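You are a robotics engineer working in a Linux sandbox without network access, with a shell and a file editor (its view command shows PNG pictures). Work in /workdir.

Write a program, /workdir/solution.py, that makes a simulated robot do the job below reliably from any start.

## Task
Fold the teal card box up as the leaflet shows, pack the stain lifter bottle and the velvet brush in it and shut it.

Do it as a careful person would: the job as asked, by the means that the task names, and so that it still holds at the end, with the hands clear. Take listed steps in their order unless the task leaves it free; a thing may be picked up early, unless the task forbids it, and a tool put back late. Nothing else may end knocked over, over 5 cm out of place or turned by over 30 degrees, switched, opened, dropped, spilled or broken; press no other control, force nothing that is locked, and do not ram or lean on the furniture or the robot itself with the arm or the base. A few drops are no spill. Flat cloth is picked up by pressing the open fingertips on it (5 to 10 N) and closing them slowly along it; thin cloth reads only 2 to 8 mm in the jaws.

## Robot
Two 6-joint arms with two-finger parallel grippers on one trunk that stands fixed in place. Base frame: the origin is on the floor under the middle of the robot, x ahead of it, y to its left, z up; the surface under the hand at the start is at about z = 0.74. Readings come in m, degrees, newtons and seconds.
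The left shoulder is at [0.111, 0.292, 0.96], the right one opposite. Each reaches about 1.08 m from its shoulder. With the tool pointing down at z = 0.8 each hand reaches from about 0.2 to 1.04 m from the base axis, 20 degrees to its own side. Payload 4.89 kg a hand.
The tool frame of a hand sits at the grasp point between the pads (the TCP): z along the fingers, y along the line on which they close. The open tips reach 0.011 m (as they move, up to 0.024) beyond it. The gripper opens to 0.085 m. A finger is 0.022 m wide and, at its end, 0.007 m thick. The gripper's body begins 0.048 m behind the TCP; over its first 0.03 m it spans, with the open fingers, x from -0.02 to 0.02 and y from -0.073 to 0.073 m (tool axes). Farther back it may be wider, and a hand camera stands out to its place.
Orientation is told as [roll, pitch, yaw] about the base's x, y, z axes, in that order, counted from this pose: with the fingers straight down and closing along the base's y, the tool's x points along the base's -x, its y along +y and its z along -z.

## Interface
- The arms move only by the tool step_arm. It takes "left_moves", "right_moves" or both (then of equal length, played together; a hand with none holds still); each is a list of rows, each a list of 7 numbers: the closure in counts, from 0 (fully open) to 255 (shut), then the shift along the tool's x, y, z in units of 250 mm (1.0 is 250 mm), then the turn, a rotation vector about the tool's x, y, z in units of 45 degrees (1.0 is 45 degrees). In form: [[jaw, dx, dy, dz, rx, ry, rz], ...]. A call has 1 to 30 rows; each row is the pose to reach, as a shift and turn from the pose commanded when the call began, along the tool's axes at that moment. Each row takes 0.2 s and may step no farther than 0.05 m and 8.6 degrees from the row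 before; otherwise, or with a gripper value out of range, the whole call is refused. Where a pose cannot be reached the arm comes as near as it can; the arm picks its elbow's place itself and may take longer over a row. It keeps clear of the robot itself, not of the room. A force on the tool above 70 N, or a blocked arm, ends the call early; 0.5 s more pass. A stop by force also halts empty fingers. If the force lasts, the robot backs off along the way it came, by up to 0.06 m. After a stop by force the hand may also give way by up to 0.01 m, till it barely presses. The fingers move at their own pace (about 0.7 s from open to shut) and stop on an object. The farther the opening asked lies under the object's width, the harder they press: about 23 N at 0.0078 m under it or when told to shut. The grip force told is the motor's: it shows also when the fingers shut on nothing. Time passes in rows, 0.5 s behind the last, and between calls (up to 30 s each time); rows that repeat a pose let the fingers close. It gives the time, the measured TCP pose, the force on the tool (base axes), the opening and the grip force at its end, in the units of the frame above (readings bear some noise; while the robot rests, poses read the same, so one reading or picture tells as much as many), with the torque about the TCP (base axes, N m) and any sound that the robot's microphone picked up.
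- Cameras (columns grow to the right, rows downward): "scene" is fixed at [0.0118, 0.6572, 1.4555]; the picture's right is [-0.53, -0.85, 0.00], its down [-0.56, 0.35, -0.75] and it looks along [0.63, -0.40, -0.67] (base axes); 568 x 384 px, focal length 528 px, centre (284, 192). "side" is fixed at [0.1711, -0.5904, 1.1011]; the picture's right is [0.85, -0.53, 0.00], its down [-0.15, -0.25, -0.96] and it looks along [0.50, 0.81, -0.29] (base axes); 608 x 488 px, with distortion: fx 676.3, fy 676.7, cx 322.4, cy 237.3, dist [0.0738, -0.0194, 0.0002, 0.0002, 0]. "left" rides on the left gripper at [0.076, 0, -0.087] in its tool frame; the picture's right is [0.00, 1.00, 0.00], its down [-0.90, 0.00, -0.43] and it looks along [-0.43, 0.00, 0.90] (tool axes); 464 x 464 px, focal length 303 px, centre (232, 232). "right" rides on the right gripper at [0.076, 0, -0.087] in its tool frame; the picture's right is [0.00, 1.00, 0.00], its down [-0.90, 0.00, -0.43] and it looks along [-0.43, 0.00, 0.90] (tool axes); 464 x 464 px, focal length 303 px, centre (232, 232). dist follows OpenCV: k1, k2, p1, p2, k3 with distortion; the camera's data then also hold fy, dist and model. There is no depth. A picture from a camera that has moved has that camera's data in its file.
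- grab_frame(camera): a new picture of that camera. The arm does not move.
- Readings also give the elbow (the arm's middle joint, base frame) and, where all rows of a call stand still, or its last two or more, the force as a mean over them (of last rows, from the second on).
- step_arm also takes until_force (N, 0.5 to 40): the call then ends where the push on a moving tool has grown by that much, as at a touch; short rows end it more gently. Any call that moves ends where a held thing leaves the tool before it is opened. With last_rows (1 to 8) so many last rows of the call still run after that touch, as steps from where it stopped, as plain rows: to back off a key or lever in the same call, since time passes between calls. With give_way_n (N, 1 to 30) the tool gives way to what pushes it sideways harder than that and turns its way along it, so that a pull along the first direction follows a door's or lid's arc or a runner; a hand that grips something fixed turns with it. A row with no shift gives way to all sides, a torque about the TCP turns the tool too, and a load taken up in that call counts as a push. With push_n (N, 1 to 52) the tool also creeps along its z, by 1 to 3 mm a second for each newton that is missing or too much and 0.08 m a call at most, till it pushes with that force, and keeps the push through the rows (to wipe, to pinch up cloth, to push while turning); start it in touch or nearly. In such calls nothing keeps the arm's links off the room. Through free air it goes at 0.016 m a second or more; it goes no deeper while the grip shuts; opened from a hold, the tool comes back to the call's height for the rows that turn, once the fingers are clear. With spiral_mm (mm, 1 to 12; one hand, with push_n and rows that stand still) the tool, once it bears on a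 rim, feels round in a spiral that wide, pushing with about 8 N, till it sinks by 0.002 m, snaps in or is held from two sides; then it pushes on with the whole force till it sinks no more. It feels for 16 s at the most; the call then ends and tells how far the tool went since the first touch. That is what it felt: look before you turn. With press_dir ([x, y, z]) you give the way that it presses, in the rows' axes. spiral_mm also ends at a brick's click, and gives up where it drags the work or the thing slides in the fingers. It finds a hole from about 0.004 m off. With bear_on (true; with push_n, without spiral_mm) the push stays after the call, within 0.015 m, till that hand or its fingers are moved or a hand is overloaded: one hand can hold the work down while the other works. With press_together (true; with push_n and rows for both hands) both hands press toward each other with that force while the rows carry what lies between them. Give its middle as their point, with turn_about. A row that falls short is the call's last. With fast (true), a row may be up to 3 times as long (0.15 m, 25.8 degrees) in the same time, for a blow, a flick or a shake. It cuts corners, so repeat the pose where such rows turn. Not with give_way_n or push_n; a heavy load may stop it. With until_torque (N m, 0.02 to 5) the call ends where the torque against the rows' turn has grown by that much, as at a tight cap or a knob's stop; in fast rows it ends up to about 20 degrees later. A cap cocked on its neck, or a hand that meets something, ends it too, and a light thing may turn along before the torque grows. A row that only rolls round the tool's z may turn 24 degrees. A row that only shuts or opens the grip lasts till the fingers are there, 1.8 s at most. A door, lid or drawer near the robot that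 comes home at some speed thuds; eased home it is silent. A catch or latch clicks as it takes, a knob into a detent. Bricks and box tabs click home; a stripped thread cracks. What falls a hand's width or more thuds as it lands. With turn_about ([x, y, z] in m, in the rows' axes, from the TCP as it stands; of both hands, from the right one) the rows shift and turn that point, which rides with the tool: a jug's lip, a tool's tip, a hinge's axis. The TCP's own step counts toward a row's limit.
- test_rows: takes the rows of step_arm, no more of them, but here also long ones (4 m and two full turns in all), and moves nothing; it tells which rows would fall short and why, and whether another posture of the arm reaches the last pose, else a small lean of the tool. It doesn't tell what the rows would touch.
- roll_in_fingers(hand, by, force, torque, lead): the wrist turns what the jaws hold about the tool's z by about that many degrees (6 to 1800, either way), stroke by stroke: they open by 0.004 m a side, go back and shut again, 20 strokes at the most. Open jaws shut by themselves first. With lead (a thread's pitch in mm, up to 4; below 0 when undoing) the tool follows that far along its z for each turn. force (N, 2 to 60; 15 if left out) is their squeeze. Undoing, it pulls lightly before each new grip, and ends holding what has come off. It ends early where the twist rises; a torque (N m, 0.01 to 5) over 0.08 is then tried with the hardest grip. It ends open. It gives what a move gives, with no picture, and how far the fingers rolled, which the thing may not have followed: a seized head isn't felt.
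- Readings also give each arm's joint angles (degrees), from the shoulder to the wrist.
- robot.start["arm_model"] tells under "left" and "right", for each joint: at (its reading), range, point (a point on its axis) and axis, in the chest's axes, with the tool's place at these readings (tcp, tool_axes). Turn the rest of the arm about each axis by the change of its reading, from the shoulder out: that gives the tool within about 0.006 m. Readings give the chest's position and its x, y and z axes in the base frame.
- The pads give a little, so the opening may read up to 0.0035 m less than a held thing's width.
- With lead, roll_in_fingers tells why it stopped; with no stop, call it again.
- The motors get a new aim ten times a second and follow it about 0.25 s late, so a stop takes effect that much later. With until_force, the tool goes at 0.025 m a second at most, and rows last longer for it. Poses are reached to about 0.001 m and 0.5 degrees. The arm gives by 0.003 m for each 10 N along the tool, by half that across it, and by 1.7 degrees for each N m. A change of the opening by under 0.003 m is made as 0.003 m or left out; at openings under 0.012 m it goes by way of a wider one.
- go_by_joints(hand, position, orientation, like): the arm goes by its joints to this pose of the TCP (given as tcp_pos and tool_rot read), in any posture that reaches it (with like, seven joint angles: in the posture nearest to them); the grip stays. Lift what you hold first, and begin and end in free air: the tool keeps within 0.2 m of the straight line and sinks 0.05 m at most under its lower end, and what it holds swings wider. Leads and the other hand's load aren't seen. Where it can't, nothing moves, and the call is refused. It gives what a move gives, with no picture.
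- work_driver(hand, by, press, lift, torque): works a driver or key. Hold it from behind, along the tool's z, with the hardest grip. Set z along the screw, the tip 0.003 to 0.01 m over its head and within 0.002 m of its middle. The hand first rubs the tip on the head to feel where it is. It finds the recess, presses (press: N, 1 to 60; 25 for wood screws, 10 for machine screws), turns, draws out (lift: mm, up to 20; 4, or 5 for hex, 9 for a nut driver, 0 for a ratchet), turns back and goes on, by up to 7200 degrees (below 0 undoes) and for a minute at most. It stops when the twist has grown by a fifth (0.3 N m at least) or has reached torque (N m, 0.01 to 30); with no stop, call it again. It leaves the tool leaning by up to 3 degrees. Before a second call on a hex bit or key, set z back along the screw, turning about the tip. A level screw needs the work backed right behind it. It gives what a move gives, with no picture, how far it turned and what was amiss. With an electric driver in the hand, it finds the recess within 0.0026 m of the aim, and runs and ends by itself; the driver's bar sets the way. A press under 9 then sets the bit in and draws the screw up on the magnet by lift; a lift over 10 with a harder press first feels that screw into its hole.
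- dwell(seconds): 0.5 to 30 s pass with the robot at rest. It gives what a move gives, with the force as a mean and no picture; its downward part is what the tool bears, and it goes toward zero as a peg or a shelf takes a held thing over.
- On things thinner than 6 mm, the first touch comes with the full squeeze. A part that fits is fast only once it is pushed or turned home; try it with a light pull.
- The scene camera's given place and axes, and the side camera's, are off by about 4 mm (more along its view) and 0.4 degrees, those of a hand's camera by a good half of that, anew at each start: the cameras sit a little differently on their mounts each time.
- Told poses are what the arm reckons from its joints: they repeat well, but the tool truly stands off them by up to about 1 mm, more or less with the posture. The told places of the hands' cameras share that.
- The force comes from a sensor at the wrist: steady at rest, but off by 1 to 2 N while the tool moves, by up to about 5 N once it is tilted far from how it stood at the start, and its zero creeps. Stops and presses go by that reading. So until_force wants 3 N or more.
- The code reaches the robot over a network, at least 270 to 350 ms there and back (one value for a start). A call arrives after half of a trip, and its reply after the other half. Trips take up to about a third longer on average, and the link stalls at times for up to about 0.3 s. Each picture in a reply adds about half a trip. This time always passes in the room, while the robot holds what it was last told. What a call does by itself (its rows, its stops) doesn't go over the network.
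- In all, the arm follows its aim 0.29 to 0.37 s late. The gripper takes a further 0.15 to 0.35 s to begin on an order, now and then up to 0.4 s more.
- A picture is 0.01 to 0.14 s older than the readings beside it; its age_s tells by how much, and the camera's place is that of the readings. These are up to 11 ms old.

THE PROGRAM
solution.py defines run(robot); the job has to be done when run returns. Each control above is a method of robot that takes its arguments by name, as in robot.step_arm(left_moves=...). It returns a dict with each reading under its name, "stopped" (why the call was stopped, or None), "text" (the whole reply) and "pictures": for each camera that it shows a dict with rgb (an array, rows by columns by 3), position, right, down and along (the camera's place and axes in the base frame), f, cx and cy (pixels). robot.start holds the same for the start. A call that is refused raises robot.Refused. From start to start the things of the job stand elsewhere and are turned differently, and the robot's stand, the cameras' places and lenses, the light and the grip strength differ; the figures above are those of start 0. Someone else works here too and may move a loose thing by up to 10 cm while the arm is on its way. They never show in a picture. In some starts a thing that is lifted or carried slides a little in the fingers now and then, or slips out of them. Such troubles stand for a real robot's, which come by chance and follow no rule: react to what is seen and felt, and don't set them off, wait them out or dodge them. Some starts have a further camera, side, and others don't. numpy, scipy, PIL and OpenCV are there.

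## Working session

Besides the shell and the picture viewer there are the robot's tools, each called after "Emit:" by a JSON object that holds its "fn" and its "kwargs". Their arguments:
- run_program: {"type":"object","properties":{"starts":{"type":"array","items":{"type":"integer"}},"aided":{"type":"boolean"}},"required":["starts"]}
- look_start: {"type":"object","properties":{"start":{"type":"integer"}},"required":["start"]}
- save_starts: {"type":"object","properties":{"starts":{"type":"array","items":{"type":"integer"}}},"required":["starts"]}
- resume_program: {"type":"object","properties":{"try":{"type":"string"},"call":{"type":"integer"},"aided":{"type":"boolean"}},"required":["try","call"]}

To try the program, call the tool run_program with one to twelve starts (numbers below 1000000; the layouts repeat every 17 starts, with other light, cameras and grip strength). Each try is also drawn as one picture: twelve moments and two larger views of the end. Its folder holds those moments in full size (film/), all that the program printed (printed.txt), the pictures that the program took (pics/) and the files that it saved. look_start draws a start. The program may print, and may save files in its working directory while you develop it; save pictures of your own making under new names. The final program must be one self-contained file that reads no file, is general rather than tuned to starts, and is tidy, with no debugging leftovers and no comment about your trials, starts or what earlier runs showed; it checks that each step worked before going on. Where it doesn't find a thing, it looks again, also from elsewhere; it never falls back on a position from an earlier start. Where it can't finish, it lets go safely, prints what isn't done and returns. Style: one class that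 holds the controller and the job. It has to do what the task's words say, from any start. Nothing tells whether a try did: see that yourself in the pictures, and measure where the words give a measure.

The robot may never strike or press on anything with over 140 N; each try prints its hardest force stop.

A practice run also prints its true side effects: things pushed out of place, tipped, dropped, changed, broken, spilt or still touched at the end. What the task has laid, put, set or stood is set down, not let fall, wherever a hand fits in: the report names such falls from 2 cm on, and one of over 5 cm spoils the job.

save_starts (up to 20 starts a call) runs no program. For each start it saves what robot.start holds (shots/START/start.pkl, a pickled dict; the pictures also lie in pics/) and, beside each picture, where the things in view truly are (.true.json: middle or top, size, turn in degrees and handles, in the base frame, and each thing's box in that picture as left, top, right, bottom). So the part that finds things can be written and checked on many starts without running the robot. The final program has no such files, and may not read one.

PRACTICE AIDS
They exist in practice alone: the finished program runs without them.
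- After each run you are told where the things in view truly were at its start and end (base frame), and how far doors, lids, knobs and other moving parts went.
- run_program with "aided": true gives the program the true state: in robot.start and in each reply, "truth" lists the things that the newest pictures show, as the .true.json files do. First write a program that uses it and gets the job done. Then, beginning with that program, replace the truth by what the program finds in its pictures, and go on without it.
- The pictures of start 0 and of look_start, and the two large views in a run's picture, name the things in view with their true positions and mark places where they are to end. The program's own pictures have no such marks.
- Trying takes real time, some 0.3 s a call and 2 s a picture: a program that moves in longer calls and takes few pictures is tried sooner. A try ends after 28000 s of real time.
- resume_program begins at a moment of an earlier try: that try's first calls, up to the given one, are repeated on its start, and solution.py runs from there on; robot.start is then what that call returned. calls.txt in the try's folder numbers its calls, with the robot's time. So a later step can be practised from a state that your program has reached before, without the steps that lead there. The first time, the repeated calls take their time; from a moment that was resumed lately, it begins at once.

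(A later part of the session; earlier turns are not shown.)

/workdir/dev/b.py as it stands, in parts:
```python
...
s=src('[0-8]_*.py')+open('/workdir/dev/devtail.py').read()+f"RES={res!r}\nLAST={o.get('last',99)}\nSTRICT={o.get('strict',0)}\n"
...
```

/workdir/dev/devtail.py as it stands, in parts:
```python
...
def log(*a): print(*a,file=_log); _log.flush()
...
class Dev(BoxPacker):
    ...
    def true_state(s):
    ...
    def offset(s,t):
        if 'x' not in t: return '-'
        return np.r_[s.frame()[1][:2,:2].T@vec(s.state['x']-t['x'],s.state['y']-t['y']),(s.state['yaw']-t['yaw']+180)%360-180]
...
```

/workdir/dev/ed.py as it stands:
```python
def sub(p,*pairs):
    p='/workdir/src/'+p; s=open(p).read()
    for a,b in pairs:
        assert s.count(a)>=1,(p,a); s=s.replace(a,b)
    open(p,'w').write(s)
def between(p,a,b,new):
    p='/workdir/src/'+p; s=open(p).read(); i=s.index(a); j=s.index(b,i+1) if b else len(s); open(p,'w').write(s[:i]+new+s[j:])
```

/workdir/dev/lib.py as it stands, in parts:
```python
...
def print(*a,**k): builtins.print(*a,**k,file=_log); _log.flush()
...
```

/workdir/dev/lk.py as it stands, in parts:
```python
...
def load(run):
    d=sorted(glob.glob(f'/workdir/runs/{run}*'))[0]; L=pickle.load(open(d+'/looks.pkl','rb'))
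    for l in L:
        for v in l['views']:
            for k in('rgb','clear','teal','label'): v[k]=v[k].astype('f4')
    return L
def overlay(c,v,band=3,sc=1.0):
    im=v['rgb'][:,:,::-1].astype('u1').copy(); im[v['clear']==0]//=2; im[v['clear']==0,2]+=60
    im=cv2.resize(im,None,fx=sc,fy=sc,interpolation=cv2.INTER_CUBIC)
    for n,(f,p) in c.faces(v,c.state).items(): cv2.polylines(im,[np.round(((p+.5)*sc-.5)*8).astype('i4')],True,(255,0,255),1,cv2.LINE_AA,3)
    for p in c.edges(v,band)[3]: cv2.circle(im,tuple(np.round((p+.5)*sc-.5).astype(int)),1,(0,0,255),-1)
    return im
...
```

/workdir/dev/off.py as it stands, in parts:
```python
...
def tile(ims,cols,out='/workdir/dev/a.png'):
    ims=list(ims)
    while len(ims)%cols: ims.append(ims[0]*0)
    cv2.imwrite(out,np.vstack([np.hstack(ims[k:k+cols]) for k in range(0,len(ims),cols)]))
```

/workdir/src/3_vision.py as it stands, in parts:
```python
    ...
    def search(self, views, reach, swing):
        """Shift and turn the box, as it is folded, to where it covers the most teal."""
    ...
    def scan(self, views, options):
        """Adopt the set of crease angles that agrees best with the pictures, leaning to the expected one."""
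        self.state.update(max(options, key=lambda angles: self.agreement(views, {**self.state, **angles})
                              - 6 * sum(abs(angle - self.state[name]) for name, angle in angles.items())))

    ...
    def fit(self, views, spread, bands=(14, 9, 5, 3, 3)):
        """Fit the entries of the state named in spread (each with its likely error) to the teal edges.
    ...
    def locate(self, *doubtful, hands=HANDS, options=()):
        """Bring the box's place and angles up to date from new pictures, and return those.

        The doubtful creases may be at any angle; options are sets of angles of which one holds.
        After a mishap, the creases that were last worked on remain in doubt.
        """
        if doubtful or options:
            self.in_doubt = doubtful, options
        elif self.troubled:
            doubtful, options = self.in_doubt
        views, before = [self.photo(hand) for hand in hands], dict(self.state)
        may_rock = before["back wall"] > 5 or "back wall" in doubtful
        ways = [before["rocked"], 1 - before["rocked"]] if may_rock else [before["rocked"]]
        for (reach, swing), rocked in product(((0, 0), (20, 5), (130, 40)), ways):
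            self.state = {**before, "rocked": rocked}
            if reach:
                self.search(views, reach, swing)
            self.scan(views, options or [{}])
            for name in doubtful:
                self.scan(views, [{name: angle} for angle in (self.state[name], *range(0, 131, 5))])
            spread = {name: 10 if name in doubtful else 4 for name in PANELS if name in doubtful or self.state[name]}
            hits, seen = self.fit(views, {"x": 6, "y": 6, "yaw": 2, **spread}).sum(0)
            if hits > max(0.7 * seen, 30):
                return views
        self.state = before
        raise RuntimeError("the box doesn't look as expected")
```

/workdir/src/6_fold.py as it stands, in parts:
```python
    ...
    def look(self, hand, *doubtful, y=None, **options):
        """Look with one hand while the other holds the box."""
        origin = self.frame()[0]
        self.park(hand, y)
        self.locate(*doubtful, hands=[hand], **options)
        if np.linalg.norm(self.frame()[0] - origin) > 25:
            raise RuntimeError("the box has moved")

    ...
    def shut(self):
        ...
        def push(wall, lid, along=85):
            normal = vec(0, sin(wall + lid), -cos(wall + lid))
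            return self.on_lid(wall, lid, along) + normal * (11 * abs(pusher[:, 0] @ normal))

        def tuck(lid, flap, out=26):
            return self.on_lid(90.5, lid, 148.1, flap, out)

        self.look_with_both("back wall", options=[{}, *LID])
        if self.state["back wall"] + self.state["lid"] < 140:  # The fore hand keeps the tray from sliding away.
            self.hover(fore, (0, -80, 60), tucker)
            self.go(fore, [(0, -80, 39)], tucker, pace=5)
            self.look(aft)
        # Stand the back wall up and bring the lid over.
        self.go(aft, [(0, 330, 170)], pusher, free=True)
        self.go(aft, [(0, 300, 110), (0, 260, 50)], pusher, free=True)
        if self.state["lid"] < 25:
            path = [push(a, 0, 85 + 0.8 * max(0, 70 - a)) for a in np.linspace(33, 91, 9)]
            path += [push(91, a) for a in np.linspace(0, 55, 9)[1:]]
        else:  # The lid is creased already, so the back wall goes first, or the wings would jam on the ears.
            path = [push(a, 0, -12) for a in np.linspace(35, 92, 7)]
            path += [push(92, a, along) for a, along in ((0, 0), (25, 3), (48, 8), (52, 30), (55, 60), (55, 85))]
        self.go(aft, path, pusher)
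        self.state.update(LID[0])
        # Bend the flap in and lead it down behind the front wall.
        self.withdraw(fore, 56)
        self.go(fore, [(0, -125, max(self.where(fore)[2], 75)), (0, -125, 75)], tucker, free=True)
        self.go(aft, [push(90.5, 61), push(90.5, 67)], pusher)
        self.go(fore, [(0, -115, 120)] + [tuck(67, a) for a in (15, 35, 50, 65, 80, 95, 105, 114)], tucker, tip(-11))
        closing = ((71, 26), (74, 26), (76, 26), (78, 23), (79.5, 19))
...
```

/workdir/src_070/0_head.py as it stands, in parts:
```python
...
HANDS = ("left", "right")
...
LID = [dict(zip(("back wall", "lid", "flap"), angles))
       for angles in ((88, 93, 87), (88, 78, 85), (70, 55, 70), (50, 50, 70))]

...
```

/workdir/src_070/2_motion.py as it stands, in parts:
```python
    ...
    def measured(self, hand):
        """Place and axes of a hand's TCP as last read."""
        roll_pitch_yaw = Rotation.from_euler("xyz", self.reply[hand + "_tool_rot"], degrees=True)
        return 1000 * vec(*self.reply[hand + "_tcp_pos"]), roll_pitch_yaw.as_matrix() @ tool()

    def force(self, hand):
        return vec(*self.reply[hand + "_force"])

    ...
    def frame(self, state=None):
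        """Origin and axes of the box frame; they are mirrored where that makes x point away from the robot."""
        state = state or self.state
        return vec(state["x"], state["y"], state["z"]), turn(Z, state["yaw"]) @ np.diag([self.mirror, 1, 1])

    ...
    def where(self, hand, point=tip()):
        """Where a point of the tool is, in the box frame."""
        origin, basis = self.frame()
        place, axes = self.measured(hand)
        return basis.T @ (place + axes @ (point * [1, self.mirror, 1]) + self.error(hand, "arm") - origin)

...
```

```bash
cd /workdir && grep -A36 'INJECTED 12' runs/074_start10999/log.txt | tail -24 | cut -c1-170; cat dev/off.py | head -20; awk '/^== 5 /,/^== 6 /' runs/074_start11037/log.txt | cut -c1-150 | sed -n '11,19p'
```

```text
L58 err [ 1.  -5.2  1. ] [[41, 41]]   0.2s
  1015.5 B [  0.5 330.3 170.5] f[2.2 1.  1.1]   
  1017.3 B [ -0.1 259.9  49.4] f[2.1 1.6 1.4]   
  1021.7 B [ 1.1  9.7 99.8] f[1.9 1.3 0.9] bw=56 ld=32 fl=72 nbe=92 fbe=92 bottle@[646.  16. 753.] y89.0 t0  brush@[583.  14. 754.] y88.0 t0  
  1023.0 F [ -2.1 -84.5  56.2] f[ 0.8 -0.4  0.4]   
  1024.6 F [  -0.8 -125.    74.5] f[ 0.2 -0.6  0.2] ld=33  
  1025.9 B [ 1.2  3.5 88.5] f[2.2 1.6 1.6] ld=37  
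  1028.7 F [  0.5 -68.7  76.8] f[ 0.7 -1.3  0.8]   
  1030.7 B [ 1.3 -2.9 73.7] f[1.8 1.8 1.9] F [ -0.  -74.4  52.6] f[ 0.7 -1.   0.9] bw=60 ld=38  
  1032.2 F [  -0.4 -130.    99.9] f[ 0.7 -0.3  0.9]   
  1037.8 B [ 0.9 -6.7 51.2] f[2.1 2.  2.2] bw=67  
  1040.5 B [  1.1  16.1 106.6] f[2.2 1.3 0.1] bw=50 ld=37  
  1048.7 B [  0.6 229.5 205.3] f[0.8 0.  0.5]   
  1050.8 F [  0.1   5.  204.8] f[ 0.2 -0.5  0.3] bw=43 ld=33 fl=70  
L59 err [  0.4 107.9  -1.6] [[0, 16], [104, 202]] bw=88(43) ld=93(33) fl=87(70)  5.1s
!! the box doesn't look as expected
  1058.8 B [  0.3 229.5 205.3] f[0.7 0.1 0.9]   
  1060.8 F [ -0.    5.3 204.7] f[ 0.7 -0.1 -0.1]   
== 12 shut the lid 1060.8 before: [(732, 999.8), (583, 1007.9)]
  1062.1 F [ -0.7   3.8 205.6] f[ 1.3 -0.2  0.5]   
  1063.5 B [  0.5 229.8 204.4] f[0.8 0.1 0.6]   
L60 err [  0.4 107.9  -1.6] [[0, 20], [76, 141]] bw=88(43) ld=93(33) fl=87(70)  3.6s
!! the box doesn't look as expected
  1070.0 B [  0.4 229.7 204.5] f[ 1.  -0.2  0.8]   
# offline harness: builds class J from src parts
import sys,pickle,glob,time
sys.path.insert(0,'/workdir/dev')
from ortho import pose as truepose
src=open('/workdir/src/0_head.py').read()+'\n\nclass J:\n'+''.join(open(f).read() for f in sorted(glob.glob('/workdir/src/[2-8]_*.py')))
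exec(compile(src,'src','exec'),globals())
np.set_printoptions(precision=2,suppress=True,linewidth=200)
class Fake:
    def grab_frame(s,camera): return {'pictures':{camera:s.pic}}
def mkview(c,h,pic,meas,gap):
    c.robot=Fake(); c.robot.pic=pic; c.measured=lambda h:meas; c.gap=lambda h:gap
    return c.photo(h)
def overlay(c,v,band=3,sc=2):
    im=v['rgb'][:,:,::-1].astype('u1').copy(); im[v['clear']==0]//=2; im[v['clear']==0,2]+=60
    im=cv2.resize(im,None,fx=sc,fy=sc,interpolation=cv2.INTER_CUBIC)
    for n,(f,p) in c.faces(v,c.state).items(): cv2.polylines(im,[np.round(((p+.5)*sc-.5)*8).astype('i4')],True,(255,0,255),1,cv2.LINE_AA,3)
    for p in c.edges(v,band)[2]: cv2.circle(im,tuple(np.round((p+.5)*sc-.5).astype(int)),1,(0,0,255),-1)
    return im
def tile(ims,cols,out='/workdir/dev/a.png'):
    ims=list(ims)
   298.0 B [  2.8 -73.   10.8] f[-2.1 25.7  3.3] fw=90 wt=76 iw=104  
   301.0 B [  1.7 -66.5   8.3] f[-2.9  8.9 19.8] wt=79 iw=102  
   305.2 F [ -0.5 -81.6  50.5] f[-1.  -5.4  4.2]   
   310.6 F [  1.  -77.1  50. ] f[ -5.8 -13.4  34. ] wt=90 iw=90 click, click 
   311.8 F [  1.  -77.1  50.2] f[-0.9 -2.8 13.9]   
   316.6 B [ 0.5  9.3 83.4] f[ 0.   0.4 -0.4] fw=89 iw=89 bw=-1  
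   319.5 F [ -0.3 -76.3  89.5] f[0.3 0.8 0.1] bw=-0  
   321.9 B [-0.1 10.  84.8] f[ 0.6  0.6 -0.7]   
   324.5 B [  0.1 267.9 204. ] f[ 0.2 -0.1  0. ]   
```

```bash
cd /workdir && sed -n 161,190p src/3_vision.py && python3 - <<'E'
import sys; sys.path.insert(0,'/workdir/dev')
from ed import *
sub('3_vision.py',('''            if reach:
                self.search(views, reach, swing)
            self.scan(views, options or [{}])
            for name in doubtful:
                self.scan(views, [{name: angle} for angle in (self.state[name], *range(0, 131, 5))])
''','''            for _ in range(rounds):
                if reach:
                    self.search(views, reach, swing)
                self.scan(views, options or [{}])
                for name in doubtful:
                    self.scan(views, [{name: angle} for angle in (self.state[name], *range(0, 131, 5))])
'''),('''for (reach, swing), rocked in product(((0, 0), (20, 5), (130, 40)), ways):''','''for (reach, swing, rounds), rocked in product(((0, 0, 1), (20, 5, 1), (130, 40, 1), (130, 40, 3)), ways):'''))
E
cat > dev/t13.py <<'E'
import sys; sys.path.insert(0,'/workdir/dev')
from lk import *
for run,i,d,o in (('074_start714377',35,('back wall',),()),('074_start714377',36,('back wall',),()),('074_start10999',59,('lid','flap'),LID),('074_start10999',60,('back wall',),[{},*LID]),('074_start10999',60,('back wall','lid'),[{},*LID])):
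    l=load(run)[i]; c=J(); c.mirror=l['mirror']; c.state=dict(l['before']); c.troubled=True; V={v['hand']:v for v in l['views']}; c.photo=lambda h:V[h]
    t0=time.time()
    try: c.locate(*d,options=o); print(run,i,'ok',{k:(round(float(c.state[k])),round(float(l['true'].get(k,-999)))) for k in('x','y','yaw','rocked','back wall','lid','flap')},round(time.time()-t0))
    except RuntimeError as e: print(run,i,e,round(time.time()-t0))
E
python3 dev/t13.py
```

```text
    def locate(self, *doubtful, hands=HANDS, options=()):
        """Bring the box's place and angles up to date from new pictures, and return those.

        The doubtful creases may be at any angle; options are sets of angles of which one holds.
        After a mishap, the creases that were last worked on remain in doubt.
        """
        if doubtful or options:
            self.in_doubt = doubtful, options
        elif self.troubled:
            doubtful, options = self.in_doubt
        views, before = [self.photo(hand) for hand in hands], dict(self.state)
        may_rock = before["back wall"] > 5 or "back wall" in doubtful
        ways = [before["rocked"], 1 - before["rocked"]] if may_rock else [before["rocked"]]
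        for (reach, swing), rocked in product(((0, 0), (20, 5), (130, 40)), ways):
            self.state = {**before, "rocked": rocked}
            if reach:
                self.search(views, reach, swing)
            self.scan(views, options or [{}])
            for name in doubtful:
                self.scan(views, [{name: angle} for angle in (self.state[name], *range(0, 131, 5))])
            spread = {name: 10 if name in doubtful else 4 for name in PANELS if name in doubtful or self.state[name]}
            hits, seen = self.fit(views, {"x": 6, "y": 6, "yaw": 2, **spread}).sum(0)
            if hits > max(0.7 * seen, 30):
                return views
        self.state = before
        raise RuntimeError("the box doesn't look as expected")
074_start714377 35 the box doesn't look as expected 6
074_start714377 36 the box doesn't look as expected 8
074_start10999 59 the box doesn't look as expected 9
074_start10999 60 the box doesn't look as expected 7
074_start10999 60 the box doesn't look as expected 10
```

```bash
cd /workdir && python3 - <<'E'
import sys; sys.path.insert(0,'/workdir/dev')
from ed import *
between('3_vision.py','''        for (reach, swing, rounds), rocked''','''            spread = {name: 10''','''        guesses = [{}, *filter(None, options), *({name: 40} for name in doubtful)]
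        searches = [(0, 0, {}), (20, 5, {}), *((130, 40, guess) for guess in guesses)]
        for (reach, swing, guess), rocked in product(searches, ways):
            self.state = {**before, **guess, "rocked": rocked}
            if reach:
                self.search(views, reach, swing)
            self.scan(views, options or [{}])
            for name in doubtful:
                self.scan(views, [{name: angle} for angle in (self.state[name], *range(0, 131, 5))])
''')
E
python3 dev/t13.py; python3 dev/lk.py 074_start714377 35 true=1 cols=2
```

```text
074_start714377 35 ok {'x': (683, 682), 'y': (225, 226), 'yaw': (-165, -165), 'rocked': (1, 1), 'back wall': (38, 39), 'lid': (0, -1), 'flap': (0, -999)} 5
074_start714377 36 ok {'x': (684, 682), 'y': (225, 226), 'yaw': (-165, -165), 'rocked': (1, 1), 'back wall': (38, 39), 'lid': (0, -1), 'flap': (0, -999)} 5
074_start10999 59 the box doesn't look as expected 18
074_start10999 60 the box doesn't look as expected 13
074_start10999 60 the box doesn't look as expected 18
```

```bash
cd /workdir && cat > dev/t14.py <<'E'
import sys; sys.path.insert(0,'/workdir/dev')
from lk import *
l=load('074_start10999')[60]; c=J(); c.mirror=l['mirror']; V=l['views']
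show=lambda w:print(w,{k:round(float(c.state[k])) for k in('x','y','yaw','rocked','back wall','lid','flap')})
c.state={**l['before'],**l['true']}; show('true'); print(c.fit(V,{"x":6,"y":6,"yaw":2,'lid':4,'back wall':4,'flap':4}).tolist()); ims=[overlay(c,v) for v in V]
for g in (LID[3],{'back wall':43,'lid':33,'flap':70}):
    c.state={**l['before'],**g}; c.search(V,130,40); show('search'); c.scan(V,[{},*LID]); show('opt')
    for name in('back wall','lid'): c.scan(V,[{name:a} for a in (c.state[name],*range(0,131,5))]); show(name)
    print(c.fit(V,{"x":6,"y":6,"yaw":2,'lid':10,'back wall':10,'flap':4}).tolist()); show('fit')
tile(ims,2)
E
python3 dev/t14.py
```

```text
true {'x': 618, 'y': 27, 'yaw': -1, 'rocked': 0, 'back wall': 43, 'lid': 33, 'flap': 70}
[[0, 0], [166, 173]]
search {'x': 618, 'y': 78, 'yaw': -1, 'rocked': 0, 'back wall': 50, 'lid': 50, 'flap': 70}
opt {'x': 618, 'y': 78, 'yaw': -1, 'rocked': 0, 'back wall': 50, 'lid': 50, 'flap': 70}
back wall {'x': 618, 'y': 78, 'yaw': -1, 'rocked': 0, 'back wall': 50, 'lid': 50, 'flap': 70}
lid {'x': 618, 'y': 78, 'yaw': -1, 'rocked': 0, 'back wall': 50, 'lid': 45, 'flap': 70}
[[0, 8], [96, 168]]
fit {'x': 619, 'y': 75, 'yaw': -1, 'rocked': 0, 'back wall': 58, 'lid': 36, 'flap': 70}
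search {'x': 617, 'y': 25, 'yaw': -3, 'rocked': 0, 'back wall': 43, 'lid': 33, 'flap': 70}
opt {'x': 617, 'y': 25, 'yaw': -3, 'rocked': 0, 'back wall': 43, 'lid': 33, 'flap': 70}
back wall {'x': 617, 'y': 25, 'yaw': -3, 'rocked': 0, 'back wall': 43, 'lid': 33, 'flap': 70}
lid {'x': 617, 'y': 25, 'yaw': -3, 'rocked': 0, 'back wall': 43, 'lid': 33, 'flap': 70}
[[0, 0], [170, 176]]
fit {'x': 618, 'y': 28, 'yaw': -1, 'rocked': 0, 'back wall': 46, 'lid': 31, 'flap': 69}
```

View /workdir/dev/a.png

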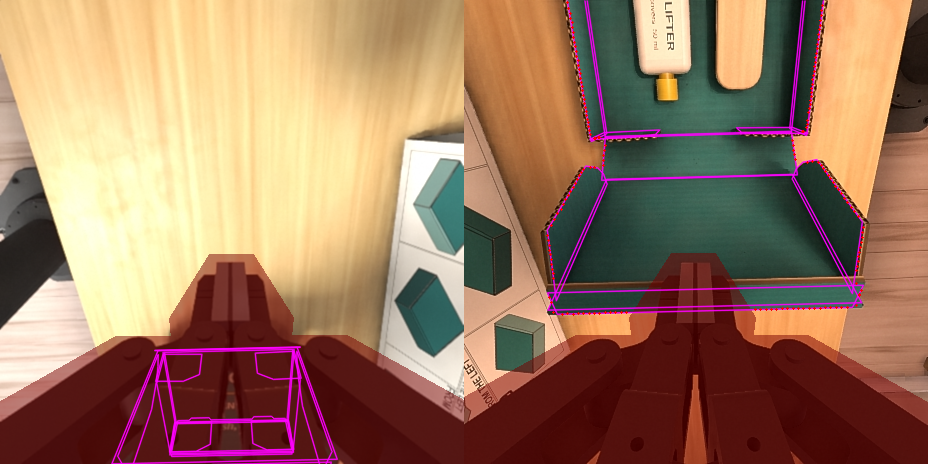

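```bash
cd /workdir && python3 - <<'E'
import sys; sys.path.insert(0,'/workdir/dev')
from ed import *
sub('0_head.py',('(70, 55, 70), (50, 50, 70))]','(70, 55, 70), (50, 50, 70), (43, 33, 70))]'))
E
python3 dev/t13.py | tail -3
cat > dev/e30.py <<'E'
class E(Dev):
    def __init__(s,robot):
        super().__init__(robot); s.state.update(LID[0]); s.opening=dict.fromkeys(HANDS,0); s.aim={h:s.measured(h) for h in HANDS}; s.troubled=True
    def go(s,hand,places,axes,*a,**k):
        if len(places)>=13 and FINE:
            for p in places: super().go(hand,[p],axes,*a,**k); log('      F',s.where(s.fore),s.frame()[1].T@s.force(s.fore),s.offset(s.true_state()))
        else: return super().go(hand,places,axes,*a,**k)
FINE=1
CLASS=E
E
python3 dev/b.py from=074_start10999:12 x=e30.py strict=1; grep ' 989.7 ' runs/074_start10999/calls.txt
```

```text
074_start10999 59 ok {'x': (617, 618), 'y': (29, 27), 'yaw': (-1, -1), 'rocked': (0, 0), 'back wall': (45, 43), 'lid': (32, 33), 'flap': (69, 70)} 14
074_start10999 60 ok {'x': (617, 618), 'y': (29, 27), 'yaw': (-1, -1), 'rocked': (0, 0), 'back wall': (45, 43), 'lid': (32, 33), 'flap': (69, 70)} 17
074_start10999 60 ok {'x': (617, 618), 'y': (29, 27), 'yaw': (-1, -1), 'rocked': (0, 0), 'back wall': (45, 43), 'lid': (32, 33), 'flap': (69, 70)} 17
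/workdir/runs/074_start10999 950.2 ['426 950.2 s step_arm']
448 989.7 s step_arm
```

Emit:
{"fn": "resume_program", "kwargs": {"try": "074_start10999", "call": 448, "aided": true}}

```text
start 10999: the program ran to its end; ended at 1066 s after 38 calls; force stops 1, the hardest at 70 N; side effects: none; picture: runs/075_start10999/film.png
truly, at the start (base frame, m): teal card box middle [0.65, 0.086, 0.741], turned 17.0 degrees; stain lifter bottle middle [0.695, 0.559, 0.75], turned 1.0 degrees; teal card box inside top [0.65, 0.088, 0.743], turned 17.0 degrees; velvet brush middle [0.54, -0.133, 0.751], turned -81.0 degrees; teal card box lid flap middle [0.564, 0.368, 0.741], turned to 0.0 degrees (shut 90.0, open 0.0); teal card box left front ear middle [0.571, -0.048, 0.741], turned to -0.0 degrees (shut 90.0, open 0.0); teal card box lid middle [0.591, 0.278, 0.741], turned to 0.0 degrees (shut 90.0, open 0.0); teal card box left lid wing middle [0.49, 0.25, 0.741], turned to 0.0 degrees (shut 90.0, open 0.0); teal card box right lid wing middle [0.691, 0.312, 0.741], turned to 0.0 degrees (shut 90.0, open 0.0); teal card box left side middle [0.54, 0.052, 0.741], turned to 0.0 degrees (shut 90.0, open 0.0); teal card box wall top middle [0.689, -0.039, 0.741], turned to -0.0 degrees (shut 90.0, open 0.0); teal card box inner wall middle [0.696, -0.065, 0.741], turned to 0.0 degrees (shut 90.0, open 0.0); teal card box front wall middle [0.681, -0.013, 0.741], turned to -0.0 degrees (shut 90.0, open 0.0); teal card box back wall middle [0.62, 0.185, 0.741], turned to -0.0 degrees (shut 90.0, open 0.0); teal card box left back ear middle [0.51, 0.15, 0.741], turned to 0.0 degrees (shut 90.0, open 0.0); teal card box right back ear middle [0.731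, 0.218, 0.741], turned to 0.0 degrees (shut 90.0, open 0.0)
truly, at the end (base frame, m): teal card box middle [0.621, 0.03, 0.741], turned -4.0 degrees; stain lifter bottle middle [0.649, 0.018, 0.753], turned 86.0 degrees; teal card box inside top [0.621, 0.032, 0.743], turned -4.0 degrees; velvet brush middle [0.585, 0.018, 0.754], turned 85.0 degrees; teal card box lid flap middle [0.629, 0.162, 0.931], turned to 66.1 degrees (shut 90.0, open 0.0); teal card box lid middle [0.629, 0.161, 0.847], turned to 32.8 degrees (shut 90.0, open 0.0); teal card box left lid wing middle [0.541, 0.149, 0.854], turned to 90.0 degrees (shut 90.0, open 0.0); teal card box right lid wing middle [0.714, 0.138, 0.854], turned to 92.9 degrees (shut 90.0, open 0.0); teal card box back wall middle [0.627, 0.127, 0.758], turned to 43.9 degrees (shut 90.0, open 0.0); teal card box left back ear middle [0.561, 0.109, 0.766], turned to 91.2 degrees (shut 90.0, open 0.0); teal card box right back ear middle [0.69, 0.101, 0.766], turned to 91.3 degrees (shut 90.0, open 0.0); teal card box left side middle [0.529, 0.036, 0.766], turned to 89.5 degrees (shut 90.0, open 0.0); teal card box right side middle [0.712, 0.025, 0.766], turned to 89.5 degrees (shut 90.0, open 0.0); teal card box wall top middle [0.616, -0.046, 0.789], turned to 92.8 degrees (shut 90.0, open 0.0); teal card box inner wall middle [0.616, -0.042, 0.766], turned to 86.4 degrees (shut 90.0, open 0.0); teal card box front wall middle [0.616, -0.049, 0.766], turned to 89.4 degrees (shut 90.0, open 0.0)
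truly, parts that move: teal card box lid flap turns from 90 (shut) to 0 (open) degrees: 0 at the start, -0.1 to 136.2 on the way, 66.1 at the end; teal card box left front ear turns from 90 (shut) to 0 (open) degrees: -0 at the start, -27.9 to 160 on the way, 89.6 at the end; teal card box lid turns from 90 (shut) to 0 (open) degrees: 0 at the start, -1 to 65.6 on the way, 32.8 at the end; teal card box left lid wing turns from 90 (shut) to 0 (open) degrees: 0 at the start, 0 to 162.6 on the way, 90 at the end; teal card box right lid wing turns from 90 (shut) to 0 (open) degrees: 0 at the start, 0 to 160.3 on the way, 92.9 at the end; teal card box left side turns from 90 (shut) to 0 (open) degrees: 0 at the start, 0 to 146.8 on the way, 89.5 at the end; teal card box wall top turns from 90 (shut) to 0 (open) degrees: -0 at the start, -0.2 to 93.8 on the way, 92.8 at the end; teal card box inner wall turns from 90 (shut) to 0 (open) degrees: 0 at the start, 0 to 103.6 on the way, 86.4 at the end
EXC the lid hasn't stayed shut
```

```bash
cd /workdir && cut -c1-150 $(dev/L)/log.txt | head -50
```

```text
== 12 shut the lid 989.7 before: [None, None]
   997.8 B [ -0.2 227.1 204.3] f[0.5 0.  0.5] ld=37  
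   999.8 F [ -0.5   1.3 205.1] f[ 0.8 -0.   0. ]   
L0 err [-0.9 -2.6  0.1] [[48, 53], [226, 230]] bw=41 ld=46(37)  0.4s
  1003.1 F [  0.5 -78.2  85.3] f[ 0.6 -0.7  1.4]   
  1004.7 F [  0.1 -81.5  60.2] f[ 1.  -0.8  1. ]   
  1006.7 F [ -0.  -79.2  48. ] f[-3.9 -3.8 21.4] bw=49  
  1008.1 B [  0.  229.6 205.3] f[0.6 0.  0.5]   
L1 err [-0.3 -5.   0.3] [[61, 62]] ld=45(37)  0.1s
  1015.6 B [ -0.4 330.1 170.4] f[2.  1.  1.2]   
  1017.5 B [ -0.3 260.3  49.4] f[2.2 1.2 1.2]   
  1020.2 B [  1.1 116.   12.4] f[2.  1.4 0.9]   
      F [ -0.4 -76.6  48. ] [-1.1 -3.2 19.3] [-0.6 -5.5  0.1]
  1021.3 B [  1.5 114.1  17.9] f[2.6 2.  0.6]   
      F [ -0.2 -76.6  48.1] [-1.2 -2.5 19.2] [-0.6 -5.9 -0. ]
  1022.5 B [  1.2 110.5  24.1] f[2.4 2.6 0.1] bw=59  
      F [ -0.2 -76.7  48.1] [-0.8 -2.8 18.9] [-0.6 -5.9 -0. ]
  1023.8 B [  1.1 106.3  28.6] f[ 1.8  2.5 -0.6] bw=68  
      F [ -0.2 -76.9  48. ] [-1.1 -3.6 19.6] [-0.6 -5.9 -0. ]
  1024.9 B [  1.  100.5  32.8] f[ 2.7  3.2 -0.3] bw=77  
      F [ -0.2 -77.1  48. ] [-1.3 -3.8 19.1] [-0.6 -5.9 -0. ]
  1026.1 B [ 1.3 93.8 35.8] f[ 1.5  3.2 -0.3] bw=86  
      F [ -0.2 -77.1  47.9] [-1.  -4.2 19.2] [-0.8 -6.1  0.1]
  1027.3 B [ 1.6 89.7 38.7] f[ 2.2 12.1  1.2] bw=91  
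      F [ -0.2 -77.7  47.9] [-1.1 -6.7 19.5] [-0.8 -5.6  0.1]
  1028.4 B [ 0.7 87.2 49.1] f[ 1.2  7.  -1.4] nbe=92 fbe=92 bottle@[655. 142. 760.] y86.0 t4  brush@[588. 145. 760.] y87.0 t4  
      F [  0.  -80.1  47.9] [ -1.6 -12.   20. ] [-0.9 -5.1  0.1]
  1029.6 B [ 1.4 84.9 54.8] f[ 1.6 16.6  1.9] nbe=96 fbe=96  
      F [  0.5 -81.5  47.8] [ -1.2 -14.6  20. ] [-1.3 -5.6  0.5]
  1030.8 B [ 1.8 82.  59.6] f[ 2.2 19.8  2.7] nbe=106 fbe=106 bottle@[655. 137. 765.] y86.0 t8  brush@[589. 144. 766.] y86.0 t8  
      F [  0.7 -83.   47.5] [ -2.6 -18.8  20.9] [-1.9 -5.1  0.2]
  1031.9 B [ 2.7 70.7 78.3] f[-0.2 38.5 14.8] bw=92 ld=36 fl=74 nbe=128 fbe=128 bottle@[655. 121. 771.] y84.0 t16  brush@[587. 122. 771.] y87.0 t16  
      F [  1.5 -85.1  48.2] [ -0.7 -25.8  21.9] [-2.  -1.9  0.5]
  1033.1 B [ 4.6 48.  98.7] f[ 2.3 45.6 26.2] ld=26 fl=136 nbe=156 fbe=156 bottle@[655. 108. 780.] y84.0 t25  brush@[588. 110. 779.] y87.0 t25  
      F [  2.6 -87.9  49.9] [  0.3 -32.7  24.8] [-3.5  9.1  0.9]
  1034.2 B [  1.2   9.9 101. ] f[1.8 2.  1.4] wt=93 iw=86 bw=70 ld=37 fl=74 bottle@[650.  48. 753.] y85.0 t0  brush@[586.  50. 754.] y84.0 t0  
      F [ -1.4 -76.2  39.1] [ 0.6 -0.7  1.2] [-3.4 72.9  1.7]
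  1035.6 F [ -0.7 -83.   55.5] f[ 0.8 -0.3  0.2] fl=72  
  1037.1 F [  -0.2 -124.5   74.8] f[ 0.6 -0.3  0.2] ld=39 nbe=91 fbe=91  
  1038.5 B [ 1.5  3.1 89. ] f[2.  1.9 2. ] ld=46  
  1041.2 F [ -0.2 -69.6  77. ] f[ 1.1 -1.3  0.4]   
  1043.2 B [ 2.6  2.1 81. ] f[-0.4 13.5 20.2] F [  0.1 -76.7  52.2] f[ 1.4 -5.9 -0.7] bw=64 ld=60 fl=79  
  1044.8 F [  -0.3 -130.7  100.4] f[ 0.8 -0.2  0.5] bw=68 ld=50 fl=66 bottle@[650.  35. 753.] y86.0 t0  brush@[586.  36. 754.] y85.0 t0  
  1050.3 B [ 2.  -6.1 52.6] f[2.8 2.8 5.2] bw=85 ld=41  
  1053.1 B [  1.4  16.8 106.8] f[2.1 1.  1. ] bw=50 ld=37 bottle@[649.  18. 753.] y86.0 t0  brush@[585.  18. 754.] y85.0 t0  
  1062.1 B [  0.3 229.3 205.6] f[ 0.6 -0.3  0.3]   
  1064.3 F [  0.1   3.7 206.1] f[ 0.3 -0.2 -0.3] bw=44 ld=33  
L2 err [-1.4  4.5 -0.2] [[0, 0], [187, 203]] bw=50(44) ld=27(33) fl=53(66)  20.0s
!! the lid hasn't stayed shut
```

```bash
cd /workdir && cat > dev/t15.py <<'E'
import sys; sys.path.insert(0,'/workdir/dev')
from lk import *
for run,i in (('075',0),('075',1),('074_start10999',57),('074_start10999',58)):
  l=load(run)[i]; V={v['hand']:v for v in l['views']}
  for start in ('before','after','true'):
   for sp in (4,10,30):
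    c=J(); c.mirror=l['mirror']; c.state={**l['after'],**(l['true'] if start=='true' else l[start])}
    if start=='before' and len(V)==2: continue
    q=c.fit(list(V.values()),{"x":6,"y":6,"yaw":2,'lid':sp,'back wall':sp,'flap':sp,'near wing':sp,'far wing':sp})
    print(run,i,start,sp,q.tolist(),{k:round(float(c.state[k]-l['true'][k]),1) for k in('y','back wall','lid','flap','near wing') if k in l['true']})
ims=[]
for i in (0,1):
    l=load('075')[i]; c.state={**l['after']}; ims+=[overlay(c,v) for v in l['views']]
tile(ims,3)
E
python3 dev/t15.py
```

```text
075 0 after 4 [[44, 47], [196, 197]] {'y': -1.3, 'lid': 6.6, 'flap': 5.5, 'near wing': 1.6}
075 0 after 10 [[38, 38], [194, 196]] {'y': -2.1, 'lid': 2.7, 'flap': 5.5, 'near wing': 1.4}
075 0 after 30 [[37, 37], [195, 196]] {'y': -2.0, 'lid': 1.6, 'flap': 5.5, 'near wing': 1.3}
075 0 true 4 [[49, 49], [153, 153]] {'y': -0.0, 'lid': 0.7, 'flap': 0.0, 'near wing': 1.1}
075 0 true 10 [[50, 50], [153, 153]] {'y': 0.0, 'lid': -1.1, 'flap': 0.0, 'near wing': 1.1}
075 0 true 30 [[52, 52], [153, 153]] {'y': 0.0, 'lid': -1.2, 'flap': 0.0, 'near wing': 1.2}
075 1 before 4 [[55, 57]] {'y': -5.3, 'lid': 8.5, 'flap': 5.5, 'near wing': 1.6}
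075 1 before 10 [[47, 47]] {'y': -4.0, 'lid': 5.3, 'flap': 5.5, 'near wing': 2.1}
075 1 before 30 [[62, 62]] {'y': -1.4, 'lid': -0.6, 'flap': 5.5, 'near wing': 36.8}
075 1 after 4 [[48, 48]] {'y': -5.3, 'lid': 7.4, 'flap': 5.5, 'near wing': 1.6}
075 1 after 10 [[50, 51]] {'y': -5.0, 'lid': 7.5, 'flap': 5.5, 'near wing': 2.2}
075 1 after 30 [[62, 62]] {'y': -3.0, 'lid': 1.1, 'flap': 5.5, 'near wing': 36.3}
075 1 true 4 [[59, 59]] {'y': -2.9, 'lid': 2.6, 'flap': 0.0, 'near wing': 0.1}
075 1 true 10 [[43, 43]] {'y': -1.0, 'lid': 0.8, 'flap': 0.0, 'near wing': 0.2}
075 1 true 30 [[62, 62]] {'y': 0.4, 'lid': -2.1, 'flap': 0.0, 'near wing': 36.7}
074_start10999 57 after 4 [[38, 38], [196, 198]] {'y': -1.6, 'lid': 4.1, 'flap': 5.5, 'near wing': 1.6}
074_start10999 57 after 10 [[40, 40], [195, 197]] {'y': -1.6, 'lid': 1.0, 'flap': 5.5, 'near wing': 1.3}
074_start10999 57 after 30 [[41, 41], [196, 198]] {'y': -1.6, 'lid': 0.6, 'flap': 5.5, 'near wing': 1.3}
074_start10999 57 true 4 [[43, 43], [180, 181]] {'y': -0.3, 'lid': 0.2, 'flap': 0.0, 'near wing': 0.7}
074_start10999 57 true 10 [[49, 49], [177, 178]] {'y': -0.3, 'lid': -1.0, 'flap': 0.0, 'near wing': 0.9}
074_start10999 57 true 30 [[48, 48], [174, 175]] {'y': -0.3, 'lid': -1.0, 'flap': 0.0, 'near wing': 1.0}
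074_start10999 58 before 4 [[58, 60]] {'y': -5.0, 'lid': 6.5, 'flap': 5.5, 'near wing': 1.4}
074_start10999 58 before 10 [[49, 49]] {'y': -3.9, 'lid': 4.3, 'flap': 5.5, 'near wing': 2.0}
074_start10999 58 before 30 [[64, 64]] {'y': -1.6, 'lid': -0.3, 'flap': 5.5, 'near wing': 38.9}
074_start10999 58 after 4 [[56, 57]] {'y': -5.2, 'lid': 5.5, 'flap': 5.5, 'near wing': 1.5}
074_start10999 58 after 10 [[56, 57]] {'y': -4.4, 'lid': 4.7, 'flap': 5.5, 'near wing': 2.1}
074_start10999 58 after 30 [[63, 64]] {'y': -3.4, 'lid': 2.7, 'flap': 5.5, 'near wing': 34.9}
074_start10999 58 true 4 [[57, 57]] {'y': -2.9, 'lid': 1.9, 'flap': 0.0, 'near wing': 0.1}
074_start10999 58 true 10 [[51, 51]] {'y': -1.4, 'lid': 0.4, 'flap': 0.0, 'near wing': 0.2}
074_start10999 58 true 30 [[64, 64]] {'y': 0.1, 'lid': -2.1, 'flap': 0.0, 'near wing': 37.4}
```

View /workdir/dev/a.png

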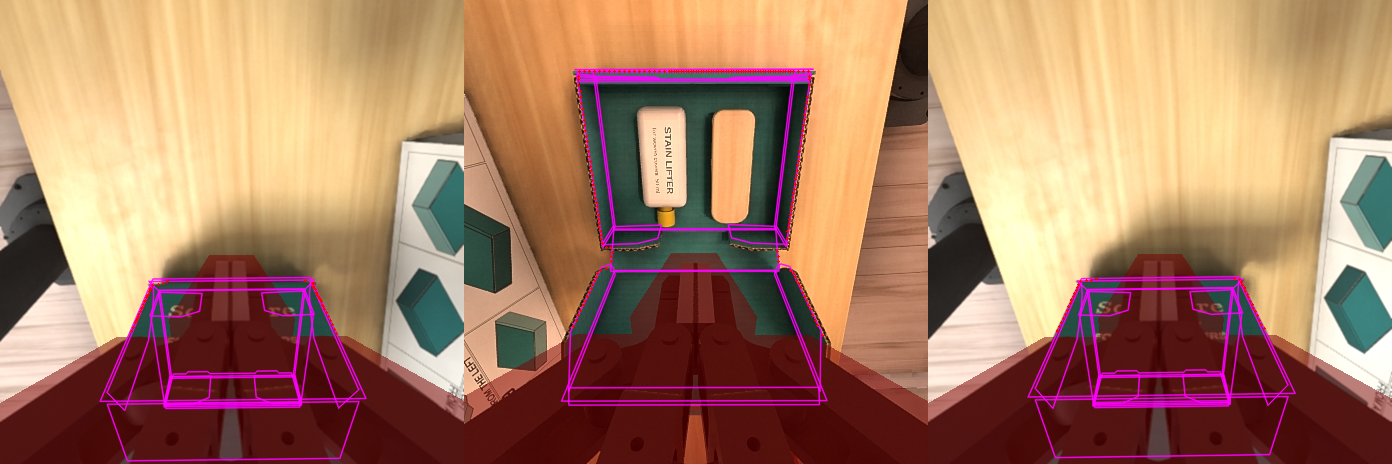

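```bash
cd /workdir && python3 - <<'E'
import sys; sys.path.insert(0,'/workdir/dev')
from ed import *
sub('6_fold.py',('''            self.look(aft)
        # Stand''','''        if self.state["lid"] < 25:
            self.look(aft)
        # Stand'''),
('''            path = [push(a, 0, -12) for a in np.linspace(35, 92, 7)]
            path += [push(92, a, along)''','''            path = [push(a, 0, -12) for a in np.linspace(35, 89, 7)]
            path += [push(89, a, along)'''))
E
sed -n '/def shut/,$p' src/6_fold.py; sed -i 's/^FINE=1/FINE=0/' dev/e30.py; python3 dev/b.py from=074_start10999:12 x=e30.py
```

```text
    def shut(self):
        """Push the lid over, tuck its flap in behind the front wall with the other hand and press it home."""
        fore, aft, pusher, tucker = self.fore, self.aft, tool(90, 55), tool(90, -20)

        def push(wall, lid, along=85):
            normal = vec(0, sin(wall + lid), -cos(wall + lid))
            return self.on_lid(wall, lid, along) + normal * (11 * abs(pusher[:, 0] @ normal))

        def tuck(lid, flap, out=26):
            return self.on_lid(90.5, lid, 148.1, flap, out)

        self.look_with_both("back wall", options=[{}, *LID])
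        if self.state["back wall"] + self.state["lid"] < 140:  # The fore hand keeps the tray from sliding away.
            self.hover(fore, (0, -80, 60), tucker)
            self.go(fore, [(0, -80, 39)], tucker, pace=5)
        if self.state["lid"] < 25:
            self.look(aft)
        # Stand the back wall up and bring the lid over.
        self.go(aft, [(0, 330, 170)], pusher, free=True)
        self.go(aft, [(0, 300, 110), (0, 260, 50)], pusher, free=True)
        if self.state["lid"] < 25:
            path = [push(a, 0, 85 + 0.8 * max(0, 70 - a)) for a in np.linspace(33, 91, 9)]
            path += [push(91, a) for a in np.linspace(0, 55, 9)[1:]]
        else:  # The lid is creased already, so the back wall goes first, or the wings would jam on the ears.
            path = [push(a, 0, -12) for a in np.linspace(35, 89, 7)]
            path += [push(89, a, along) for a, along in ((0, 0), (25, 3), (48, 8), (52, 30), (55, 60), (55, 85))]
        self.go(aft, path, pusher)
        self.state.update(LID[0])
        # Bend the flap in and lead it down behind the front wall.
        self.withdraw(fore, 56)
        self.go(fore, [(0, -125, max(self.where(fore)[2], 75)), (0, -125, 75)], tucker, free=True)
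        self.go(aft, [push(90.5, 61), push(90.5, 67)], pusher)
        self.go(fore, [(0, -115, 120)] + [tuck(67, a) for a in (15, 35, 50, 65, 80, 95, 105, 114)], tucker, tip(-11))
        closing = ((71, 26), (74, 26), (76, 26), (78, 23), (79.5, 19))
        self.play({aft: self.poses(aft, [push(90.5, a) for a, _ in closing], pusher),
                   fore: self.poses(fore, [tuck(a, 112, out) for a, out in closing], tucker, tip(-11))})
        # Press the lid home; it stops short if the flap has caught on the wall.
        self.go(fore, [(0, -95, 70), (0, -130, 100)], tucker)
        self.go(aft, [push(90.5, a) for a in (84, 90, 95.5)], pusher, pace=2.5, wait=2.5, until_force=30)
        caught = self.where(aft)[2] > 60.5
        self.go(aft, [push(90.5, a) for a in (70, 50)], pusher, pace=8)
        self.look_with_both("lid", "flap", options=LID)
        if caught or self.state["back wall"] + self.state["lid"] < 170:
            raise RuntimeError("the lid hasn't stayed shut")
/workdir/runs/074_start10999 950.2 ['426 950.2 s step_arm']
```

Emit:
{"fn": "resume_program", "kwargs": {"try": "074_start10999", "call": 448, "aided": true}}

```text
start 10999: the program ran to its end; ended at 1050 s after 24 calls; force stops 0; side effects: none; picture: runs/076_start10999/film.png
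truly, at the start (base frame, m): teal card box middle [0.65, 0.086, 0.741], turned 17.0 degrees; stain lifter bottle middle [0.695, 0.559, 0.75], turned 1.0 degrees; teal card box inside top [0.65, 0.088, 0.743], turned 17.0 degrees; velvet brush middle [0.54, -0.133, 0.751], turned -81.0 degrees; teal card box lid flap middle [0.564, 0.368, 0.741], turned to 0.0 degrees (shut 90.0, open 0.0); teal card box left front ear middle [0.571, -0.048, 0.741], turned to -0.0 degrees (shut 90.0, open 0.0); teal card box lid middle [0.591, 0.278, 0.741], turned to 0.0 degrees (shut 90.0, open 0.0); teal card box left lid wing middle [0.49, 0.25, 0.741], turned to 0.0 degrees (shut 90.0, open 0.0); teal card box right lid wing middle [0.691, 0.312, 0.741], turned to 0.0 degrees (shut 90.0, open 0.0); teal card box left side middle [0.54, 0.052, 0.741], turned to 0.0 degrees (shut 90.0, open 0.0); teal card box wall top middle [0.689, -0.039, 0.741], turned to -0.0 degrees (shut 90.0, open 0.0); teal card box inner wall middle [0.696, -0.065, 0.741], turned to 0.0 degrees (shut 90.0, open 0.0); teal card box front wall middle [0.681, -0.013, 0.741], turned to -0.0 degrees (shut 90.0, open 0.0); teal card box back wall middle [0.62, 0.185, 0.741], turned to -0.0 degrees (shut 90.0, open 0.0); teal card box left back ear middle [0.51, 0.15, 0.741], turned to 0.0 degrees (shut 90.0, open 0.0); teal card box right back ear middle [0.731, 0.218, 0.741], turned to 0.0 degrees (shut 90.0, open 0.0)
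truly, at the end (base frame, m): teal card box middle [0.623, 0.138, 0.741], turned -4.0 degrees; stain lifter bottle middle [0.654, 0.141, 0.753], turned 86.0 degrees; teal card box inside top [0.624, 0.139, 0.743], turned -4.0 degrees; velvet brush middle [0.588, 0.143, 0.754], turned 87.0 degrees; teal card box lid middle [0.624, 0.144, 0.786], turned to 94.4 degrees (shut 90.0, open 0.0); teal card box wall top middle [0.619, 0.062, 0.789], turned to 91.2 degrees (shut 90.0, open 0.0); teal card box inner wall middle [0.619, 0.066, 0.766], turned to 87.9 degrees (shut 90.0, open 0.0); teal card box back wall middle [0.629, 0.218, 0.766], turned to 87.9 degrees (shut 90.0, open 0.0); teal card box lid flap middle [0.619, 0.07, 0.764], turned to 85.4 degrees (shut 90.0, open 0.0); teal card box left lid wing middle [0.537, 0.148, 0.768], turned to 90.0 degrees (shut 90.0, open 0.0); teal card box right lid wing middle [0.71, 0.137, 0.768], turned to 93.0 degrees (shut 90.0, open 0.0); teal card box front wall middle [0.618, 0.059, 0.766], turned to 89.4 degrees (shut 90.0, open 0.0); teal card box left side middle [0.532, 0.143, 0.766], turned to 89.6 degrees (shut 90.0, open 0.0); teal card box right side middle [0.715, 0.132, 0.766], turned to 89.6 degrees (shut 90.0, open 0.0); box leaflet middle [0.919, 0.181, 0.873], turned -86.0 degrees
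truly, parts that move: teal card box lid flap turns from 90 (shut) to 0 (open) degrees: 0 at the start, 0 to 105.6 on the way, 85.4 at the end; teal card box left front ear turns from 90 (shut) to 0 (open) degrees: -0 at the start, -0 to -0 on the way, -0 at the end; teal card box lid turns from 90 (shut) to 0 (open) degrees: 0 at the start, 0 to 94.4 on the way, 94.4 at the end; teal card box left lid wing turns from 90 (shut) to 0 (open) degrees: 0 at the start, 0 to 90 on the way, 90 at the end; teal card box right lid wing turns from 90 (shut) to 0 (open) degrees: 0 at the start, 0 to 93 on the way, 93 at the end; teal card box left side turns from 90 (shut) to 0 (open) degrees: 0 at the start, 0 to 89.6 on the way, 89.6 at the end; teal card box wall top turns from 90 (shut) to 0 (open) degrees: -0 at the start, -0 to 91.3 on the way, 91.2 at the end; teal card box inner wall turns from 90 (shut) to 0 (open) degrees: 0 at the start, 0 to 87.9 on the way, 87.9 at the end
The box is folded, packed and shut.
```

```bash
cd /workdir && cut -c1-150 $(dev/L)/log.txt | head -26
```

```text
== 12 shut the lid 989.7 before: [None, None]
   997.8 B [ -0.2 227.1 204.3] f[0.5 0.  0.5] bw=49 ld=37  
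   999.8 F [ -0.3   1.7 204.9] f[ 0.5 -0.1 -0.1]   
L0 err [-0.5 -2.7 -0. ] [[33, 35], [190, 192]] bw=43(49) ld=45(37)  0.4s
  1003.3 F [ -0.5 -79.7  85.6] f[ 0.9 -0.8  0.7]   
  1004.7 F [ -0.  -79.3  59.3] f[ 0.5 -0.9  1. ]   
  1006.6 F [  0.8 -79.8  47.9] f[-3.  -2.2 19.5]   
  1013.6 B [ -0.2 330.2 170.5] f[2.2 1.2 0.8]   
  1015.4 B [ -0.4 260.   49.7] f[2.  1.5 1.1]   
  1019.6 B [ -1.   14.7 103.5] f[2.1 2.3 1.2] bw=90 ld=53 nbe=91 fbe=91  
  1021.0 F [  0.2 -86.1  56.2] f[ 1.  -0.9  0.1]   
  1022.6 F [   0.3 -125.    75.1] f[ 0.8 -0.2  0. ]   
  1023.9 B [-0.5  3.5 88.7] f[1.9 2.4 2. ] ld=66  
  1026.7 F [ -0.4 -70.   76.3] f[ 0.8 -4.4  0.5] bw=88 ld=69 fl=106  
  1028.7 B [-0.4 -2.  74.1] f[2.8 3.3 5.6] F [ -0.3 -75.5  52.3] f[ 0.4 -3.9  1.4] ld=80 fl=104  
  1030.2 F [  -0.4 -129.8  100. ] f[ 0.8 -0.4  0.2] ld=82 fl=94  
  1035.8 B [-0.  -6.3 55.7] f[ 0.   1.3 12.1] ld=93 fl=86  
  1038.5 B [ -0.6  15.6 106.8] f[2.  1.4 0.5] fl=85  
  1046.6 B [  0.3 229.9 204.4] f[ 0.7 -0.4  0.7]   
  1048.8 F [ -0.8   4.3 205.4] f[ 0.8 -0.  -0.3]   
L1 err [-0.7 -2.9 -0.2] [[41, 45], [260, 260]] ld=93(94) fl=87(85)  0.4s
```

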